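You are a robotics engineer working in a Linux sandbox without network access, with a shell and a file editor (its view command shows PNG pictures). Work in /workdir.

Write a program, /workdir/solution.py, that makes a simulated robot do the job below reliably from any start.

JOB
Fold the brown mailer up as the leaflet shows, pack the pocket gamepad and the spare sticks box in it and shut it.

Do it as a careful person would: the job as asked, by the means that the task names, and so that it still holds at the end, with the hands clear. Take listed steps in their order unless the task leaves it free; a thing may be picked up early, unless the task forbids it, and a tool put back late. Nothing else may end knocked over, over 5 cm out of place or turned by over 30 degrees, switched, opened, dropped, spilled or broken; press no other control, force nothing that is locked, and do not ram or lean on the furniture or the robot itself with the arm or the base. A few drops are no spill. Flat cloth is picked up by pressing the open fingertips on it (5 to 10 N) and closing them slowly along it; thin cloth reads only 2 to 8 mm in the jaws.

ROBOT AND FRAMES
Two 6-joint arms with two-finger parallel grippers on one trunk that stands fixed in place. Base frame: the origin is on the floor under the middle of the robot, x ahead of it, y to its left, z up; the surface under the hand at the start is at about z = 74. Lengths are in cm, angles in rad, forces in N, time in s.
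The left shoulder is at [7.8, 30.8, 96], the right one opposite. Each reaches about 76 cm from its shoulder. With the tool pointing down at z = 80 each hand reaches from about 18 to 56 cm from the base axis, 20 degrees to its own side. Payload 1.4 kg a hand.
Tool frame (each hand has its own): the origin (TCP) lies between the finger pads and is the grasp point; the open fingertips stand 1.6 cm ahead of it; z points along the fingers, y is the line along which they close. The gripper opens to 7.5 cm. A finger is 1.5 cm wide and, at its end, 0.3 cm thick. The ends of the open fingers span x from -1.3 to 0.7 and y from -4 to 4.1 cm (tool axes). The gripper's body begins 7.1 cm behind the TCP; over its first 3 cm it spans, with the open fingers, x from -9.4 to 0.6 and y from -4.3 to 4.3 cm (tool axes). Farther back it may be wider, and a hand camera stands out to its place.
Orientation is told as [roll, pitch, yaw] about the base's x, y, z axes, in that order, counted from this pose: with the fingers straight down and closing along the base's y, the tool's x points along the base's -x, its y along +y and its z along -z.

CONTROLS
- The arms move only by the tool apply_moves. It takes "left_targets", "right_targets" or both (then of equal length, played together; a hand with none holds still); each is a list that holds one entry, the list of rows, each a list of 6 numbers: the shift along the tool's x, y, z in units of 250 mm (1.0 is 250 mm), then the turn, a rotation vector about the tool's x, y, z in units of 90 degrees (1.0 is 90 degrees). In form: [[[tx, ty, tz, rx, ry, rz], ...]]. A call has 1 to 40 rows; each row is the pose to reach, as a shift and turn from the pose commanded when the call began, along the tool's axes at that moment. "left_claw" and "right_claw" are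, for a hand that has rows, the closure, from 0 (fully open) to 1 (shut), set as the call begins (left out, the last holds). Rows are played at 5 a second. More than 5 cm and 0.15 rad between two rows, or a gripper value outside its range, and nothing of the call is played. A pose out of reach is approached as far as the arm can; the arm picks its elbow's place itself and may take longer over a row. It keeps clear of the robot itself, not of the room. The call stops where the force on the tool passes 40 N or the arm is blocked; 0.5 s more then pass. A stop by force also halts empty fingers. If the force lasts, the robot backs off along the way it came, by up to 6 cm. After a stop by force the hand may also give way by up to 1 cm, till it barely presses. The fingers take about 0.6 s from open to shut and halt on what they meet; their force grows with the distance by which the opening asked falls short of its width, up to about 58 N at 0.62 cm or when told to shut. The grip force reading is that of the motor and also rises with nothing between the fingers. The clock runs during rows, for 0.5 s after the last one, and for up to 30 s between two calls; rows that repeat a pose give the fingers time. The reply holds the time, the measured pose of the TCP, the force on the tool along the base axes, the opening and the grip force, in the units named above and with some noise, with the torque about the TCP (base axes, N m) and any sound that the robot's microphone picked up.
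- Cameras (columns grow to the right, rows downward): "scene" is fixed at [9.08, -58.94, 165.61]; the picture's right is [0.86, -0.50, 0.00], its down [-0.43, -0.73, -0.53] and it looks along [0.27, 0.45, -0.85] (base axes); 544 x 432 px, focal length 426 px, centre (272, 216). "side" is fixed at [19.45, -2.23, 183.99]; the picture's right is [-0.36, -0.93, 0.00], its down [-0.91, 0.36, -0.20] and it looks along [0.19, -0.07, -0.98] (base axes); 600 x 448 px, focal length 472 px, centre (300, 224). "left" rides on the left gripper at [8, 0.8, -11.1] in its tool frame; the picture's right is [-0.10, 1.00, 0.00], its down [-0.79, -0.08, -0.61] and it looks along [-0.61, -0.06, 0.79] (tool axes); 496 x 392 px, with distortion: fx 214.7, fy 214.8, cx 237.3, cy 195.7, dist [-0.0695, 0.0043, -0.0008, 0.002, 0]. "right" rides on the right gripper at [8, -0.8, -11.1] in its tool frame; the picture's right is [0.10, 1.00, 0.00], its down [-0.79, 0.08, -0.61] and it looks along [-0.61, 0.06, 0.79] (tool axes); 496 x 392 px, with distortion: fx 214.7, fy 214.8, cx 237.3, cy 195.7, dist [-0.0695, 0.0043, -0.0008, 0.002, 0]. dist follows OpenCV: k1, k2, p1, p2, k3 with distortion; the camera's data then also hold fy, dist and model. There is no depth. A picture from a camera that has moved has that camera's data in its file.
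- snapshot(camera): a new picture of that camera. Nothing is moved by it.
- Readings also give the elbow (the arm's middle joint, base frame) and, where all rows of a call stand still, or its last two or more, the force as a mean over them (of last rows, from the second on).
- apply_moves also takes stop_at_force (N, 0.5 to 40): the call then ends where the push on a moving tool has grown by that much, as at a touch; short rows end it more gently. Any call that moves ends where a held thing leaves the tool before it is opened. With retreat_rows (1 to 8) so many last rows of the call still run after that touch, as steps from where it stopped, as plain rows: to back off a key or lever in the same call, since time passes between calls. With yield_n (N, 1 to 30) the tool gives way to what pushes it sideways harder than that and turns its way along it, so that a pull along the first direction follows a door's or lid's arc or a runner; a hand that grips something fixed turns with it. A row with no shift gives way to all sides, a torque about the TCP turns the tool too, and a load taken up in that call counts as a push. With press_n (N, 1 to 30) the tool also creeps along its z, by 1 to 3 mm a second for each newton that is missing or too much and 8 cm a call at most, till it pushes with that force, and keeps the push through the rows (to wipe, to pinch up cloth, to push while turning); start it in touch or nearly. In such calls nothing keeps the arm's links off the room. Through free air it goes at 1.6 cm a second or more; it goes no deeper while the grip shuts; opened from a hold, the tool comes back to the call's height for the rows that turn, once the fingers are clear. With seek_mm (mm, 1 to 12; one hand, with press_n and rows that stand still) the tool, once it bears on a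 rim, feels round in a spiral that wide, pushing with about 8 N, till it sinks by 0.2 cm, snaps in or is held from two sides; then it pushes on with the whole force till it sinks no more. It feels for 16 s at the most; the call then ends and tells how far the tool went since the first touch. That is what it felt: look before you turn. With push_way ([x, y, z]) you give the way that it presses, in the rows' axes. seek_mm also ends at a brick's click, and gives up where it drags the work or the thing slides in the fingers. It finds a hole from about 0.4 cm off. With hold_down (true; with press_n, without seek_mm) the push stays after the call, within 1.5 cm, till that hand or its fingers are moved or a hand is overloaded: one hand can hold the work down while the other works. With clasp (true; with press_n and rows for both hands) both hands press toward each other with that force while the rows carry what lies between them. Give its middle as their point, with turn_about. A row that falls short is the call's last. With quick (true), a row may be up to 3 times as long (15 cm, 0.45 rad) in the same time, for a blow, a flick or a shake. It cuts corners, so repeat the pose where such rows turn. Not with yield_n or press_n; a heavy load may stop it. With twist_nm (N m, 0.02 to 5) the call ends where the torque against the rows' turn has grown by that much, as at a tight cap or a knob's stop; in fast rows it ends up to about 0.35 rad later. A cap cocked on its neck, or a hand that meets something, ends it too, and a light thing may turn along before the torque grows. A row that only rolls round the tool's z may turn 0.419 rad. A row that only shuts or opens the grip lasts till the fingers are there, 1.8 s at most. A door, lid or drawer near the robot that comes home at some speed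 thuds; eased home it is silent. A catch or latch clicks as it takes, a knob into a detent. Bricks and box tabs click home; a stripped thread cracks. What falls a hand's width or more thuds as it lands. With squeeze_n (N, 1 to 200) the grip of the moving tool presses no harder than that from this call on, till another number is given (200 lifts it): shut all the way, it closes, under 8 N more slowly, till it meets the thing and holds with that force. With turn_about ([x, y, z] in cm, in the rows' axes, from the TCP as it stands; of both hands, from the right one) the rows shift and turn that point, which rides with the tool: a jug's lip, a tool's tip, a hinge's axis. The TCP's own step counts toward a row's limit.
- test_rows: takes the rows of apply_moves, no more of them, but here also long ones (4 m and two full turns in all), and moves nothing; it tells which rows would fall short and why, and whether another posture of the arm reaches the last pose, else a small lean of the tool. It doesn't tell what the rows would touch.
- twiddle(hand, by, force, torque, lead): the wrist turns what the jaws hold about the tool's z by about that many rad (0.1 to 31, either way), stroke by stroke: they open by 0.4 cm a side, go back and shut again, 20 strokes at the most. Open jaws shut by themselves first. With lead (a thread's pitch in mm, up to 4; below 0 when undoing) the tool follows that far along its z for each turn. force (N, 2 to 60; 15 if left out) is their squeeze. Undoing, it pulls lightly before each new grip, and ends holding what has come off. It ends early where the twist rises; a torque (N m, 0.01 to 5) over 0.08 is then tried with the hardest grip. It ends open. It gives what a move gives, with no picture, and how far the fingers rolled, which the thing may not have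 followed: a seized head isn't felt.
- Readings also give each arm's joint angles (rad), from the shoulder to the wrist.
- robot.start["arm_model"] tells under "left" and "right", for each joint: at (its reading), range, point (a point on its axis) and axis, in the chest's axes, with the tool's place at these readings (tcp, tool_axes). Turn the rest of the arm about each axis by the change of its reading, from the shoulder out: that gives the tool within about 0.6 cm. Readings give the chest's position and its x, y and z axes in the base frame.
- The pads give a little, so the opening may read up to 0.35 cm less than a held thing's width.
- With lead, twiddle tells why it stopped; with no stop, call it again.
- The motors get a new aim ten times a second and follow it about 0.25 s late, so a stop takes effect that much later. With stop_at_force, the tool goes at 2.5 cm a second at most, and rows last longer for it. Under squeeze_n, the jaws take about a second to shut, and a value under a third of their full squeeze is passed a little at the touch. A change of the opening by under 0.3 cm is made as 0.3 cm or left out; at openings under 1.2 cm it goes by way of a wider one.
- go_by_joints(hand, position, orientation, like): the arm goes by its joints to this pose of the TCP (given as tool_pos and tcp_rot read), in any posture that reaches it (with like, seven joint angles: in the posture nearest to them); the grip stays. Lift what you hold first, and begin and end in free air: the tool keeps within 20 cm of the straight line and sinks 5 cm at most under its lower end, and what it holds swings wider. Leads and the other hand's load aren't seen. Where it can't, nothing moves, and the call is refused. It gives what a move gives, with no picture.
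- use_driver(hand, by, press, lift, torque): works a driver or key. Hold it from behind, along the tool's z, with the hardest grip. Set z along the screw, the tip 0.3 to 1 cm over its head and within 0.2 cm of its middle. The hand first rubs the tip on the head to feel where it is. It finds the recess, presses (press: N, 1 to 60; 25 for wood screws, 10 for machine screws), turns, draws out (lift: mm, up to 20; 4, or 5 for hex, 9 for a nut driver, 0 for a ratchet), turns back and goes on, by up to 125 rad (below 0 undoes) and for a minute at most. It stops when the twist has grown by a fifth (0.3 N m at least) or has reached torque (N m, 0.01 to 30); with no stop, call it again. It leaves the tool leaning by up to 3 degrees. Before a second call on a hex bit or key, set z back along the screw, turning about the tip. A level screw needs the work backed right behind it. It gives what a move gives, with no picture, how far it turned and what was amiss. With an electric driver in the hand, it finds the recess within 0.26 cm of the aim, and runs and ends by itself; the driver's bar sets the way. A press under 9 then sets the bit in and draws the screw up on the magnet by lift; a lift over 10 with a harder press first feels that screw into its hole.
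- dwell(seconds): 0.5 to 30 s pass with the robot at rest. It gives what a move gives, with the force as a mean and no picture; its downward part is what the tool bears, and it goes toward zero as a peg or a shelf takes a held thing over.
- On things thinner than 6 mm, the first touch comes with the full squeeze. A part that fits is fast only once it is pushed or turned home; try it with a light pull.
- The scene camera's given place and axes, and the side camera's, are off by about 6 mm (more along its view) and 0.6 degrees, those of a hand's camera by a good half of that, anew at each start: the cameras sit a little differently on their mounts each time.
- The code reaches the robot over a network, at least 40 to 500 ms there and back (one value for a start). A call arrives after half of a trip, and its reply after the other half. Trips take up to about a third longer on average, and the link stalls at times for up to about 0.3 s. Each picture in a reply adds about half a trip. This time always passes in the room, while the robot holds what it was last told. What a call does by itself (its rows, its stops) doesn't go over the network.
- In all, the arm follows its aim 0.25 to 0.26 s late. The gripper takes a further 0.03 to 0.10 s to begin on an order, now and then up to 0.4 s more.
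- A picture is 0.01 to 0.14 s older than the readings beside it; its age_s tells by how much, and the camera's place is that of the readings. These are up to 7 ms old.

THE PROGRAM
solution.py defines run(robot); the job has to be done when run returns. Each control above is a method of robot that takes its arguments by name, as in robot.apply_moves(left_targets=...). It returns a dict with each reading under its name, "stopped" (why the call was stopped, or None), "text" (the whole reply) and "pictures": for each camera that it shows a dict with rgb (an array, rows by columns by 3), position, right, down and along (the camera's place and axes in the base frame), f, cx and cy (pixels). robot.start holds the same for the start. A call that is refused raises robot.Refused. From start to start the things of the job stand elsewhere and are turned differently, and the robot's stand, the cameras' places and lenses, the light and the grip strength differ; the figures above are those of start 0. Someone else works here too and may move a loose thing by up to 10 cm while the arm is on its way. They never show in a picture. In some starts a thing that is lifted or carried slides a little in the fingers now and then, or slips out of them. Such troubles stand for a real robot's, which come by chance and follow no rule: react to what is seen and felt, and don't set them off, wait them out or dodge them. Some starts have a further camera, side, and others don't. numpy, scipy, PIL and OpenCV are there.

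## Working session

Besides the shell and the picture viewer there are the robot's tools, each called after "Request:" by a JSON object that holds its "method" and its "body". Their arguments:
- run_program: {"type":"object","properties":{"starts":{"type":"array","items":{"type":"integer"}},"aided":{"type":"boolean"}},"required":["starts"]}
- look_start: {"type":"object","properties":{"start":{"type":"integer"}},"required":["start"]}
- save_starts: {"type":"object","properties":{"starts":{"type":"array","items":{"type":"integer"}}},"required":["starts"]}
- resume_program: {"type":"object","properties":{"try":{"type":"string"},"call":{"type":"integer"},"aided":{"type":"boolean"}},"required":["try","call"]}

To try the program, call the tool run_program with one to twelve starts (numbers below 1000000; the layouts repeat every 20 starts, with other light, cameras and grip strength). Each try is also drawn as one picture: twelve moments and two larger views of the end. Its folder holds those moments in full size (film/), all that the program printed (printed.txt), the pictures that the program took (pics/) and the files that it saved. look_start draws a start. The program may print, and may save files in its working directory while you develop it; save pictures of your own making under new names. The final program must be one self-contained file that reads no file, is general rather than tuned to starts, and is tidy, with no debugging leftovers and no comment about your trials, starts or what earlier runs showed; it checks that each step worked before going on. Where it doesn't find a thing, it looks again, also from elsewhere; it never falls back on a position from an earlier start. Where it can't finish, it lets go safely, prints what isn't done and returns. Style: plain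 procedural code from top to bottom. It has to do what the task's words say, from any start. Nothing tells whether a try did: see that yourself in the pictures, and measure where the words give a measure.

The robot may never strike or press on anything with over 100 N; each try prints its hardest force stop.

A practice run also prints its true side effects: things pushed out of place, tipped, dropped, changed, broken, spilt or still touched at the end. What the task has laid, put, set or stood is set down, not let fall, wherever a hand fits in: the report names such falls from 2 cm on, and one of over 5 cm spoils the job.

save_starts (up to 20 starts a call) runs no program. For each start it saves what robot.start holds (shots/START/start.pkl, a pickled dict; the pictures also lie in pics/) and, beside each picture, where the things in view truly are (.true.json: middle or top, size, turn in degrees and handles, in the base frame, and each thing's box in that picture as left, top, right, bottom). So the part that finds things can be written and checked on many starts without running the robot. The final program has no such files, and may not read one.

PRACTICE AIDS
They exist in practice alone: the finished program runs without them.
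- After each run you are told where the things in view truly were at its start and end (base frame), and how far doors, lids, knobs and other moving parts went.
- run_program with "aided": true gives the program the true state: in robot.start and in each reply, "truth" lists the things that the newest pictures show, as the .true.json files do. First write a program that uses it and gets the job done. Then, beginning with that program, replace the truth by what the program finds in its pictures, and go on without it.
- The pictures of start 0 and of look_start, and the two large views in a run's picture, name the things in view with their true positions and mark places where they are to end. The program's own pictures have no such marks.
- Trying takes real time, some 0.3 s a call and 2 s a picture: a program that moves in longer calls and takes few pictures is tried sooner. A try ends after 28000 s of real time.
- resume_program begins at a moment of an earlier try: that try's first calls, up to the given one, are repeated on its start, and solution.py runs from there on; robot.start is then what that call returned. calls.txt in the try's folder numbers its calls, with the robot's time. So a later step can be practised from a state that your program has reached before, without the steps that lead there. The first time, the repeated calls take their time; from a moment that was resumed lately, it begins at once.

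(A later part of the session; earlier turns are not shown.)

```bash
cd /workdir; for s in 1 9 18; do echo "== $s"; awk '/STAGE 3 /,/STAGE 4 /' runs/059_start$s/log.txt | grep -v "travel\|lift_off" | cut -c1-230 | head -24; done
```

```text
== 1
STAGE 3 slide the mailer within reach call 74
  TRY 1
76 86 press_on:698<slide:880   | l(2.2,11.9,2.0) off(-0.1,-0.6,0.8) F(2,-2,1) w0.00 r(2.3,-12.1,1.6) off(0.4,0.2,0.4) F(1,-0,2) w0.00 
77 88 press_on:701<slide:880   | l(2.0,12.5,0.3) off(0.0,-0.0,0.0) F(-3,1,11) w0.00 r(1.8,-12.6,0.2) off(-0.2,-0.0,-0.1) F(-0,1,12) w0.00 
78 91 slide:889<bring_to:1250 BOX(32.5,-2.3,-11.0,0.0) err(5.7,0.3,-14.2)  | l(-8.0,8.9,0.4) off(1.8,-0.7,0.1) F(6,-1,9) w0.00 r(0.1,-14.3,0.3) off(-0.7,-0.1,-0.0) F(4,-0,10) w0.00 
79 93 slide:889<bring_to:1250   | l(1.8,12.2,0.4) off(1.6,-0.7,0.1) F(5,-1,9) w0.00 r(1.9,-12.6,0.3) off(-0.7,-0.4,-0.0) F(-6,-2,10) w0.00 
80 95 slide:889<bring_to:1250   | l(1.8,12.3,0.4) off(1.4,-0.7,0.1) F(6,-2,9) w0.00 r(1.7,-12.4,0.2) off(-0.7,-0.3,-0.1) F(-5,-4,11) w0.00 
81 96 slide:894<bring_to:1250   | l(2.1,12.5,0.3) off(0.1,0.0,0.0) F(-5,2,12) w0.00 r(1.9,-12.3,0.3) off(-0.1,0.2,0.0) F(2,3,7) w0.00 
  LOOK [23, 24] share 0.99 box (32.3,-2.3,-10.0) err (-0.08,-0.11,-0.01) back=0/0 front=2/0
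  TRY 2
88 108 press_on:698<slide:880   | l(2.0,12.0,1.7) off(-0.0,-0.5,0.5) F(0,-0,2) w0.00 r(2.4,-12.4,1.3) off(0.4,-0.0,0.1) F(0,0,2) w0.00 
89 110 press_on:701<slide:880   | l(1.9,12.4,0.3) off(-0.2,-0.1,0.0) F(-0,-1,12) w0.00 r(2.0,-12.4,0.3) off(-0.0,0.1,-0.0) F(3,1,10) w0.00 
90 112 slide:889<bring_to:1250 BOX(31.6,-2.2,-5.0,0.0) err(0.7,-0.1,-5.0)  | l(-0.3,12.1,0.4) off(1.1,-0.4,0.1) F(5,-1,8) w0.00 r(2.4,-12.7,0.3) off(-0.5,-0.3,-0.0) F(-5,-0,8) w0.00 
91 114 slide:889<bring_to:1250   | l(1.7,12.4,0.4) off(0.9,-0.4,0.1) F(5,-2,8) w0.00 r(2.0,-12.3,0.3) off(-0.5,-0.2,0.0) F(-4,-3,9) w0.00 
92 116 slide:889<bring_to:1250   | l(1.8,12.4,0.5) off(0.9,-0.4,0.2) F(6,-1,8) w0.00 r(2.0,-12.3,0.3) off(-0.4,-0.1,-0.0) F(-5,-4,7) w0.00 
93 117 slide:894<bring_to:1250   | l(1.8,12.6,0.3) off(-0.1,0.1,0.0) F(-4,1,10) w0.00 r(2.1,-12.2,0.3) off(0.1,0.3,0.0) F(2,3,6) w0.00 
  LOOK [25, 26] share 0.99 box (31.6,-2.2,-4.6) err (0.07,-0.11,0.42) back=0/0 front=2/0
  TRY 3
100 129 press_on:698<slide:880   | l(1.8,11.9,1.7) off(-0.2,-0.6,0.5) F(-0,2,2) w0.00 r(2.2,-12.4,1.2) off(0.2,0.0,0.0) F(-1,-1,1) w0.00 
101 131 press_on:701<slide:880   | l(2.1,12.7,0.4) off(0.2,0.2,0.1) F(1,-0,10) w0.00 r(2.0,-12.5,0.2) off(-0.0,-0.0,-0.1) F(-1,-1,11) w0.00 
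102 133 slide:889<bring_to:1250 BOX(31.3,-2.2,-3.0,0.0) err(0.3,-0.0,-1.6)  | l(1.4,12.5,0.4) off(0.9,0.1,0.1) F(6,-1,8) w0.00 r(2.8,-12.6,0.3) off(0.4,-0.1,-0.0) F(-5,-1,9) w0.00 
103 134 slide:894<bring_to:1250   | l(2.1,12.8,0.3) off(0.2,0.3,0.0) F(-1,-0,10) w0.00 r(1.9,-12.4,0.2) off(-0.1,0.1,-0.1) F(-0,3,8) w0.00 
  LOOK [27, 28] share 0.99 box (31.3,-2.3,-2.8) err (0.01,-0.09,0.21) back=0/-0 front=2/0
STAGE 4 lift the back wall call 108
== 9
STAGE 3 slide the mailer within reach call 54
  TRY 1
56 55 press_on:698<slide:880   | l(1.7,12.4,1.4) off(-0.3,-0.2,0.2) F(0,0,2) w0.00 r(1.5,-11.8,1.4) off(-0.7,0.4,0.2) F(0,-0,1) w0.00 
57 57 press_on:701<slide:880   | l(1.9,12.5,0.3) off(-0.1,-0.1,0.0) F(-2,-0,12) w0.00 r(1.9,-12.6,0.3) off(-0.1,-0.1,-0.0) F(2,2,9) w0.00 
58 60 slide:889<bring_to:1250 BOX(31.4,-2.7,8.0,0.0) err(1.5,0.2,14.8)  | l(4.2,12.0,0.3) off(-0.9,0.1,0.0) F(-5,1,8) w0.00 r(-4.4,-11.3,0.4) off(0.2,0.3,0.1) F(5,1,6) w0.00 
59 62 slide:889<bring_to:1250   | l(1.9,12.3,0.3) off(-0.8,0.1,0.0) F(-5,1,9) w0.00 r(1.9,-12.7,0.4) off(0.2,0.0,0.1) F(3,4,6) w0.00 
60 64 slide:889<bring_to:1250   | l(1.9,12.5,0.3) off(-0.8,0.1,0.0) F(-6,0,9) w0.00 r(1.8,-12.5,0.4) off(0.1,0.1,0.1) F(4,2,6) w0.00 
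61 64 slide:894<bring_to:1250   | l(1.9,12.0,0.4) off(-0.1,-0.5,0.1) F(4,-2,8) w0.00 r(2.0,-12.7,0.4) off(-0.0,-0.2,0.1) F(-3,-2,7) w0.00 
  LOOK [18, 19] share 0.99 box (31.3,-2.7,7.6) err (-0.07,0.01,-0.35) back=0/0 front=2/0
  TRY 2
68 77 press_on:698<slide:880   | l(1.6,12.2,1.5) off(-0.3,-0.4,0.3) F(1,0,2) w0.00 r(1.3,-12.1,1.6) off(-0.8,0.3,0.4) F(-0,-1,2) w0.00 
69 78 press_on:701<slide:880   | l(2.0,12.4,0.3) off(0.0,-0.1,0.0) F(-1,0,13) w0.00 r(2.0,-12.7,0.3) off(0.0,-0.2,0.0) F(3,2,12) w0.00 
70 81 slide:889<bring_to:1250 BOX(31.0,-2.5,4.0,0.0) err(0.3,-0.2,3.6)  | l(2.5,13.0,0.3) off(-0.9,0.4,0.0) F(-5,-0,11) w0.00 r(0.3,-12.4,0.4) off(0.3,-0.0,0.1) F(5,2,8) w0.00 
71 82 slide:889<bring_to:1250   | l(2.0,12.5,0.3) off(-0.8,0.4,-0.0) F(-6,2,11) w0.00 r(2.0,-13.0,0.3) off(0.3,-0.1,0.0) F(4,2,8) w0.00 
72 84 slide:889<bring_to:1250   | l(2.0,12.6,0.3) off(-0.8,0.3,0.0) F(-6,2,10) w0.00 r(2.0,-12.8,0.4) off(0.3,0.0,0.1) F(4,1,8) w0.00 
73 85 slide:894<bring_to:1250   | l(1.9,12.1,0.4) off(-0.1,-0.4,0.1) F(4,-2,7) w0.00 r(2.0,-12.9,0.3) off(0.0,-0.4,0.0) F(-3,-3,10) w0.00 
  LOOK [20, 21] share 0.99 box (30.9,-2.5,3.7) err (-0.09,0.01,-0.33) back=0/0 front=1/0
  TRY 3
80 97 press_on:698<slide:880   | l(1.9,12.1,1.3) off(-0.1,-0.4,0.1) F(-1,1,3) w0.00 r(1.2,-12.3,1.7) off(-0.8,0.2,0.5) F(-2,-1,2) w0.00 
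81 99 press_on:701<slide:880   | l(1.9,12.4,0.3) off(-0.1,-0.1,0.0) F(1,-1,12) w0.00 r(1.8,-12.6,0.3) off(-0.2,-0.1,-0.0) F(0,-0,12) w0.00 
82 101 slide:889<bring_to:1250   | l(2.0,12.8,0.3) off(-1.0,0.3,0.0) F(-6,2,10) w0.00 r(1.6,-12.3,0.4) off(0.3,0.2,0.1) F(5,1,8) w0.00 
83 103 slide:889<bring_to:1250   | l(2.0,12.4,0.3) off(-0.9,0.2,0.0) F(-5,2,8) w0.00 r(1.8,-12.8,0.4) off(0.4,0.1,0.1) F(5,3,10) w0.00 
84 105 slide:889<bring_to:1250   | l(1.8,12.5,0.3) off(-0.9,0.2,0.0) F(-5,2,9) w0.00 r(1.6,-12.5,0.4) off(0.2,0.3,0.1) F(6,1,9) w0.00 
85 106 slide:894<bring_to:1250   | l(1.9,11.9,0.4) off(-0.1,-0.6,0.1) F(4,-2,5) w0.00 r(1.9,-12.7,0.3) off(-0.1,-0.2,0.0) F(1,-1,11) w0.00 
== 18
STAGE 3 slide the mailer within reach call 94
  TRY 1
96 108 press_on:698<slide:880   | l(1.8,11.6,0.7) off(-0.6,-0.6,-0.5) F(1,0,2) w0.00 r(0.5,-13.5,1.1) off(-1.8,-0.0,-0.1) F(1,-0,2) w0.00 
97 110 press_on:701<slide:880   | l(1.7,12.6,0.3) off(-0.2,0.3,0.0) F(-3,0,10) w0.00 r(1.4,-13.1,0.5) off(-0.8,-0.2,0.2) F(-0,-2,13) w0.00 
98 113 slide:889<bring_to:1250 BOX(29.8,1.2,-13.0,0.0) err(-1.3,0.1,-22.3)  | l(-2.9,12.3,0.4) off(0.1,-0.1,0.1) F(4,-2,6) w0.00 r(8.7,-9.9,0.4) off(-3.1,0.1,0.1) F(-7,-0,10) w0.00 
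99 115 slide:889<bring_to:1250 BOX(30.0,1.1,-11.0,0.0) err(-0.0,-0.1,4.1)  | l(1.4,12.2,0.3) off(-0.1,-0.1,0.0) F(5,2,7) w0.00 r(2.0,-12.9,0.4) off(-2.5,-0.1,0.1) F(-6,-1,11) w0.00 
100 117 slide:889<bring_to:1250   | l(1.8,12.3,0.3) off(-0.1,-0.1,0.0) F(3,1,7) w0.00 r(1.4,-12.8,0.3) off(-2.5,-0.1,0.0) F(-7,-1,11) w0.00 
101 118 slide:894<bring_to:1250   | l(1.6,12.4,0.3) off(-0.4,-0.1,0.0) F(-2,1,11) w0.00 r(1.5,-12.7,0.4) off(-0.6,-0.1,0.1) F(3,-2,9) w0.00 
  LOOK [28, 29] share 0.99 box (29.9,1.1,-11.4) err (0.02,-0.03,-0.36) back=0/0 front=0/0
  TRY 2
108 130 press_on:698<slide:880   | l(1.7,12.0,0.8) off(-0.4,-0.4,-0.4) F(4,-2,0) w0.00 r(0.5,-12.6,1.3) off(-1.5,0.2,0.1) F(1,0,2) w0.00 
109 131 press_on:701<slide:880   | l(1.9,12.5,0.3) off(-0.1,0.0,0.0) F(-1,0,11) w0.00 r(1.0,-13.2,0.5) off(-1.1,-0.5,0.2) F(-2,-2,17) w0.00 
110 133 slide:889<bring_to:1250 BOX(30.1,0.9,-6.0,0.0) err(-0.2,0.2,-5.4)  | l(0.7,12.4,0.4) off(0.1,-0.0,0.1) F(6,-1,8) w0.00 r(2.2,-13.3,0.4) off(-3.5,-0.5,0.1) F(-8,-1,13) w0.00 
111 135 slide:889<bring_to:1250   | l(1.9,12.5,0.3) off(0.1,-0.0,0.0) F(2,0,7) w0.00 r(1.0,-13.2,0.3) off(-3.5,-0.5,0.0) F(-8,-1,14) w0.00 
112 137 slide:889<bring_to:1250   | l(2.0,12.5,0.4) off(0.1,-0.1,0.1) F(3,-1,9) w0.00 r(1.1,-13.1,0.4) off(-3.4,-0.5,0.1) F(-8,0,12) w0.00 
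113 138 slide:894<bring_to:1250   | l(1.9,12.6,0.3) off(-0.1,0.1,0.0) F(-1,1,9) w0.00 r(1.2,-13.0,0.4) off(-0.8,-0.5,0.1) F(1,-2,10) w0.00 
  LOOK [30, 31] share 0.99 box (30.2,0.9,-6.3) err (0.10,-0.01,-0.31) back=0/-0 front=0/0
  TRY 3
120 150 press_on:698<slide:880   | l(1.4,12.1,0.9) off(-0.6,-0.4,-0.3) F(-1,-0,2) w0.00 r(0.5,-12.3,1.1) off(-1.5,0.3,-0.1) F(1,0,3) w0.00 
121 152 press_on:701<slide:880   | l(2.0,12.5,0.3) off(-0.0,0.0,-0.0) F(-0,-0,12) w0.00 r(1.1,-13.0,0.5) off(-0.9,-0.4,0.2) F(-1,-0,13) w0.00 
122 154 slide:889<bring_to:1250 BOX(30.4,0.7,-4.0,0.0) err(-0.2,0.2,-2.3)  | l(1.7,12.5,0.4) off(0.2,0.1,0.1) F(7,1,7) w0.00 r(2.0,-13.2,0.4) off(-2.3,-0.5,0.1) F(-8,-1,10) w0.00 
123 156 slide:889<bring_to:1250   | l(2.1,12.5,0.4) off(0.4,-0.0,0.1) F(5,-1,7) w0.00 r(1.0,-13.2,0.3) off(-2.3,-0.6,0.0) F(-6,-0,12) w0.00 
124 158 slide:889<bring_to:1250   | l(1.9,12.6,0.4) off(0.3,-0.1,0.1) F(5,-0,9) w0.00 r(1.2,-13.1,0.3) off(-2.2,-0.6,0.0) F(-7,0,11) w0.00 
125 158 slide:894<bring_to:1250   | l(2.0,12.7,0.3) off(0.0,0.2,-0.0) F(-3,2,8) w0.00 r(1.2,-12.8,0.4) off(-0.8,-0.3,0.1) F(4,1,7) w0.00 
```

```bash
cd /workdir && ls && wc -l src/*.py && cat mk.sh && cat src/arm.py
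```

```text
__pycache__
geo.py
lib0.py
lib1.py
m.sh
mk.sh
mock.py
mont.py
off.py
old
pics
plan.py
pr.sh
runs
shots
solution.py
src
st.py
start0
t
  302 src/arm.py
  181 src/dbg.py
    1 src/empty.py
  652 src/job.py
   74 src/model.py
    3 src/saved.py
  274 src/see.py
 1487 total
#!/bin/bash
# mk.sh final | mk.sh SHADOW STOP [extra files]
cd /workdir
if [ "$1" = final ]; then cat src/arm.py src/model.py src/see.py src/job.py > solution.py
else
sh=$1; st=$2; shift; shift
(cat src/arm.py src/model.py src/see.py src/job.py src/dbg.py src/saved.py; echo "SHADOW, STOP = $sh, $st"; for f in "$@"; do cat $f; done) > solution.py
fi
python3 -m py_compile solution.py; date
import contextlib
import numpy as np
import cv2
from scipy.spatial.transform import Rotation

HANDS = ("left", "right")
SIDE = {"left": 1, "right": -1}
DOWN = np.diag([-1.0, 1.0, -1.0])
TIP = np.array([0.0, 0.0, 1.6])
JOINTS = [0, 1, 3, 4, 5, 6]
STIFFNESS = np.array([60.0, 62, 60, 10, 10, 9])
TABLE = 74.0
S = {}


class Failed(Exception):
    """A step went wrong, and may be tried again."""


class GiveUp(Exception):
    """The job can't be finished."""


def expm(v):
    return cv2.Rodrigues(np.asarray(v, float))[0]


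def rotvec(R):
    return Rotation.from_matrix(R).as_rotvec()


def rot(axis, deg):
    return expm(np.eye(3)["xyz".index(axis)] * np.radians(deg))


def pose(p=(0, 0, 0), R=np.eye(3)):
    T = np.eye(4)
    T[:3, :3] = R
    T[:3, 3] = p
    return T


def inv(T):
    return pose(-T[:3, :3].T @ T[:3, 3], T[:3, :3].T)


def carry(T, pts):
    return np.asarray(pts, float) @ T[:3, :3].T + T[:3, 3]


def square(R):
    u, _, vt = np.linalg.svd(R)
    return u @ vt


def read_pose(r, hand):
    return pose(r[hand + "_tool_pos"], Rotation.from_euler("xyz", r[hand + "_tcp_rot"]).as_matrix() @ DOWN)


def fk(hand, q):
    """Tool pose, joint points and joint axes of the ideal arm."""
    m = S["arm"][hand]
    T = pose(S["chest"])
    pts, axes = [], []
    for k in range(6):
        p, a = m["point"][k], m["axis"][k]
        pts.append(T[:3, :3] @ p + T[:3, 3])
        axes.append(T[:3, :3] @ a)
        R = expm(a * (q[k] - m["at"][k]))
        T = T @ pose(p - R @ p, R)
    return T @ m["tool"], np.array(pts), np.array(axes)


def ik(hand, goal, q0=None, spare=0.0):
    """Joint angles of the ideal arm for a tool pose, and how far they miss it. spare is kept from each joint's ends. Where
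    the pose can't be had, the fingertips get there and the hand leans otherwise, which up to 17 degrees is no miss."""
    low, high = S["arm"][hand]["range"].T + np.radians(spare) * np.array([[1], [-1]])
    if q0 is None:
        w = carry(goal, [-4.4, 0, -16.6]) - S["chest"] - S["arm"][hand]["point"][0]
        q0 = [-SIDE[hand] * np.arctan2(w[1], w[0]), 0.6, 1.7, 0.5, 1.57, 0.0]
    q = np.clip(q0, low, high)
    for _ in range(60):
        T, pts, axes = fk(hand, q)
        tip = carry(T, TIP)
        e = np.r_[carry(goal, TIP) - tip, 4 * rotvec(goal[:3, :3] @ T[:3, :3].T)]
        J = np.vstack([np.cross(axes, tip - pts).T, 4 * axes.T])
        for _ in range(2):
            d = np.linalg.solve(J.T @ J + 0.3 * np.eye(6), J.T @ e)
            J[:, ((q <= low) & (d < 0)) | ((q >= high) & (d > 0))] = 0
        if np.abs(d).max() < 1e-4:
            break
        q = np.clip(q + d * min(1, 0.4 / np.abs(d).max()), low, high)
    return q, np.linalg.norm(e[:3]) + 3 * max(0, np.linalg.norm(e[3:]) - 1.2)


def weight_torques(hand, q):
    T, p, a = fk(hand, q)
    places = np.array([p[0], (p[1] + p[2]) / 2, (p[2] + p[3]) / 2, (p[3] + p[4]) / 2, carry(T, [-4.4, 0, -15]), carry(T, [-3.5, 0, -9])])
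    kg = np.array([0, 1.4, 1.0, 0.45, 0.4, 0.65])
    levers = np.array([kg[j:] @ (places[j:] - p[j]) for j in range(6)]) / 100
    return np.sum(a * np.cross(levers, [0, 0, -9.81]), 1)


# An arm's errors: joint offsets, sag per N m, backlash (all in degrees), shift and turn of its foot, turn of its camera.
ERROR_MEAN = np.r_[np.zeros(6), 0, 0.05, 0.08, 0.5, 0.6, 0.1, 0.17, 0.06, 0.03, 0.01, 0.05, 0.02, 0, 0, 0, 0, -0.8, np.zeros(7)]
ERROR_SPREAD = np.r_[0.5, 0.6, 0.7, 3, 3, 3, 0.01, 0.05, 0.08, 0.12, 0.25, 0.1, [0.04] * 6, [2.0] * 3, [0.4] * 3, [0.4] * 3, [0.05] * 3]


def joint_errors(hand, q, lean, p):
    return np.radians(p[:6] + p[6:12] * weight_torques(hand, q) + p[12:18] * lean)


def foot_error(p):
    at = np.array([30.0, 0, 75])
    R = expm(np.radians(p[21:24]))
    return pose(at + p[18:21] - R @ at, R)


def true_pose(hand, q, lean=0.0, p=None):
    """Where the tool truly is at these joint readings; lean is the side of the backlash that each joint is on."""
    p = S["errors"][hand] if p is None else p
    return foot_error(p) @ fk(hand, q + joint_errors(hand, q, lean, p))[0]


def joints_for(hand, T, q0=None):
    """The joint readings at which the tool truly is at T."""
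    p = S["errors"][hand]
    q, miss = ik(hand, inv(foot_error(p)) @ T, q0, np.array([3, 3, 22, 11, 7, 7]))
    return q - joint_errors(hand, q, 0.0, p), miss


def joints(hand):
    return np.array(S["reply"][hand + "_joint angles"])[JOINTS]


def leaning(hand):
    return np.clip((joints(hand) - S["told"][hand]) / np.radians(0.2), -1, 1)


def where(hand):
    """The tool's true pose now. What bends the motors beyond their friction also bends the links."""
    q = joints(hand)
    bent = q - S["told"][hand]
    load = STIFFNESS * (bent - np.clip(bent, -S["drag"][hand], S["drag"][hand]))
    return true_pose(hand, q + np.radians(S["errors"][hand][6:12]) * load, leaning(hand))


def begin(robot):
    r = robot.start
    S.update(robot=robot, chest=np.array(r["chest position"]), reply=r, arm={}, errors={}, told={}, aim={}, goal={}, way={}, drag={},
             trim={}, mount={}, tint={h: (-0.42, 125.0) for h in HANDS}, angles=dict.fromkeys(CREASES, 0.0), box=np.array([34.0, 0, 0]),
             clicks=0, holder=None, held_by=None, taken=None)
    for h in HANDS:
        m = r["arm_model"][h]
        axes = np.array(m["axis"])[JOINTS]
        S["arm"][h] = dict(at=np.array(m["at"])[JOINTS], point=np.array(m["point"])[JOINTS], range=np.array(m["range"])[JOINTS],
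                           axis=axes / np.linalg.norm(axes, axis=1)[:, None], tool=pose(m["tcp"], square(np.array(m["tool_axes"]).T)))
        S["errors"][h] = ERROR_MEAN.copy()
        S["drag"][h] = np.radians([0.22, 0.85, 0.55, 0.55, 0.42, 0.36])
        start_from_here(h)


def spot(tip, yaw=0, lean=(0, 0), push=(0, 0, 0), step=2.5, finger=0, side=1, frame=None):
    """A waypoint: the place of the fingertips, the hand's turn and its lean toward x and y (degrees), the force that it is to
    push with, and the cm a row on the way there. With finger, the place is that of a point so far along the tool's y. It is
    given in a frame (x, y, yaw) on the table, by default the mailer's; side -1 mirrors it."""
    x, y, turn = S["box"] if frame is None else frame
    w = np.r_[tip, yaw, lean, push, step, finger] * [1, side, 1, side, 1, side, 1, side, 1, 1, side]
    for k in (0, 4, 6):
        w[k:k + 2] = rot("z", turn)[:2, :2] @ w[k:k + 2]
    return w + np.r_[x, y, TABLE, turn, np.zeros(7)]


def attitude(yaw, lean):
    return expm(np.radians([-lean[1], lean[0], 0])) @ rot("z", yaw) @ DOWN


def tool(w):
    R = attitude(w[3], w[4:6])
    return pose(w[:3] - R @ (TIP + [0, w[10], 0]), R)


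def turn_and_lean(R):
    tilt = np.cross([0, 0, 1], -R[:, 2])
    tilt *= np.arccos(np.clip(-R[2, 2], -1, 1)) / (np.linalg.norm(tilt) + 1e-9)
    return np.degrees(rotvec(expm(-tilt) @ R @ DOWN)[2]), np.degrees([tilt[1], -tilt[0]])


def start_from_here(hand):
    S["told"][hand] = S["aim"][hand] = joints(hand)
    S["way"][hand] = np.zeros(6)
    S["trim"][hand] = np.zeros(3)
    T = where(hand)
    yaw, lean = turn_and_lean(T[:3, :3])
    S["goal"][hand] = np.r_[carry(T, TIP), yaw, lean, 0, 0, 0, 2.5, 0]


def jump(hand, w):
    """Go through free air to a waypoint, by the joints."""
    q, miss = joints_for(hand, tool(w))
    if miss > 0.3:
        raise Failed("the %s hand can't reach %s" % (hand, w[:3].round()))
    N = fk(hand, q)[0]
    S["reply"] = S["robot"].go_by_joints(
        hand=hand, position=N[:3, 3].tolist(), like=np.insert(q, 2, 0).tolist(),
        orientation=Rotation.from_matrix(N[:3, :3] @ DOWN).as_euler("xyz").tolist())
    S["told"][hand] = S["aim"][hand] = q
    S["way"][hand] = np.zeros(6)
    S["trim"][hand] = np.zeros(3)
    S["goal"][hand] = w


def send(rows, claws, **options):
    """Play rows of joint angles, the same number for each hand. Tells why, if they were cut short."""
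    rows = {h: [S["told"][h]] + list(qs) for h, qs in rows.items()}
    total = 0
    while total < len(next(iter(rows.values()))) - 1:
        steps = [inv(fk(h, qs[total])[0]) @ fk(h, qs[total + 1])[0] for h, qs in rows.items()]
        if any(np.linalg.norm(D[:3, 3]) > 4.9 or np.linalg.norm(rotvec(D[:3, :3])) > 0.147 for D in steps):
            for qs in rows.values():
                qs.insert(total + 1, (qs[total] + qs[total + 1]) / 2)
        else:
            total += 1
    rows = {h: qs[1:] for h, qs in rows.items()}
    for first in range(0, total, 40):
        args = dict(options)
        for h, qs in rows.items():
            back = inv(fk(h, S["told"][h])[0])
            steps = [back @ fk(h, q)[0] for q in qs[first:first + 40]]
            args[h + "_targets"] = [[np.r_[D[:3, 3] / 25, rotvec(D[:3, :3]) / (np.pi / 2)].tolist() for D in steps]]
            if h in claws and first == 0:
                args[h + "_claw"] = float(claws[h])
        S["reply"] = S["robot"].apply_moves(**args)
        S["clicks"] += S["reply"]["text"].count("click")
        for h, qs in rows.items():
            S["told"][h] = qs[first:first + 40][-1]
        short = [line for line in S["reply"]["text"].split("\n") if "out of reach" in line]
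        if S["reply"]["stopped"] or short:
            for h in HANDS if S["reply"]["stopped"] else rows:
                start_from_here(h)
            return S["reply"]["stopped"] or short[0]


def move(paths, claws={}, rest=0, again=2, **options):
    """Take each hand through its list of waypoints. The joints are soft, so each is told more than it should do: by what
    the push will bend it, and by its friction. Card that slides off a finger stops a move, which then goes on again."""
    count = max(len(p) for p in paths.values())
    ways = {h: [S["goal"][h]] + list(p) + [p[-1]] * (count - len(p)) for h, p in paths.items()}
    rows = {h: [] for h in paths}
    for i in range(count):
        parts = 1
        for w in ways.values():
            d = w[i + 1] - w[i]
            parts = max(parts, np.linalg.norm(d[:3]) / w[i + 1][9], np.linalg.norm(d[3:6]) / 7.5, np.linalg.norm(d[6:9]) / 4)
        for h, w in ways.items():
            for t in np.linspace(0, 1, int(np.ceil(parts - 0.05)) + 1)[1:]:
                goal = w[i] + t * (w[i + 1] - w[i])
                q, miss = joints_for(h, pose(S["trim"][h]) @ tool(goal), S["aim"][h])
                if miss > 0.5:
                    raise Failed("the %s hand can't reach %s" % (h, goal[:3].round()))
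                T, points, axes = fk(h, q)
                q = q + np.cross(axes, carry(T, TIP + [0, goal[10], 0]) - points) @ goal[6:9] / 100 * (1 / STIFFNESS + np.radians(S["errors"][h][6:12]))
                S["way"][h] = np.clip(S["way"][h] + (q - S["aim"][h]) / np.radians(0.08), -1, 1)
                S["aim"][h], S["goal"][h] = q, goal
                q = q + S["way"][h] * (S["drag"][h] + np.radians(S["errors"][h][12:18]))
                rows[h].append(np.clip(q, *(S["arm"][h]["range"].T + [[0.01], [-0.01]])))
    goals = dict(S["goal"])
    why = send({h: qs + [qs[-1]] * rest for h, qs in rows.items()}, claws, **options)
    if why and again and "left the tool" in why:
        move({h: [w] for h, w in goals.items()}, claws, rest, again - 1, **options)
    elif why:
        raise Failed(why)


def tip_at(hand):
    """Where the point between the fingertips truly is, in the mailer's frame."""
    return carry(inv(flat_pose(*S["box"])) @ where(hand), TIP + [0, S["goal"][hand][10], 0])


def flat_pose(x, y, yaw):
    return pose([x, y, TABLE], rot("z", yaw))


def off_goal(hand):
    return carry(where(hand), TIP + [0, S["goal"][hand][10], 0]) - S["goal"][hand][:3]


def trim(hand, axes=(1, 1, 1)):
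    """Make up, from now on, for what the free hand falls short of its goal."""
    S["trim"][hand] = np.clip(S["trim"][hand] - off_goal(hand) * axes, -0.8, 0.8)


def claw(width):
    return float(np.clip(1 - width / 7.5, 0, 1))


def opening(hand):
    return S["reply"][hand + "_opening"]


def dirs(deg):
    return np.cos(np.radians(deg)), np.sin(np.radians(deg))
```

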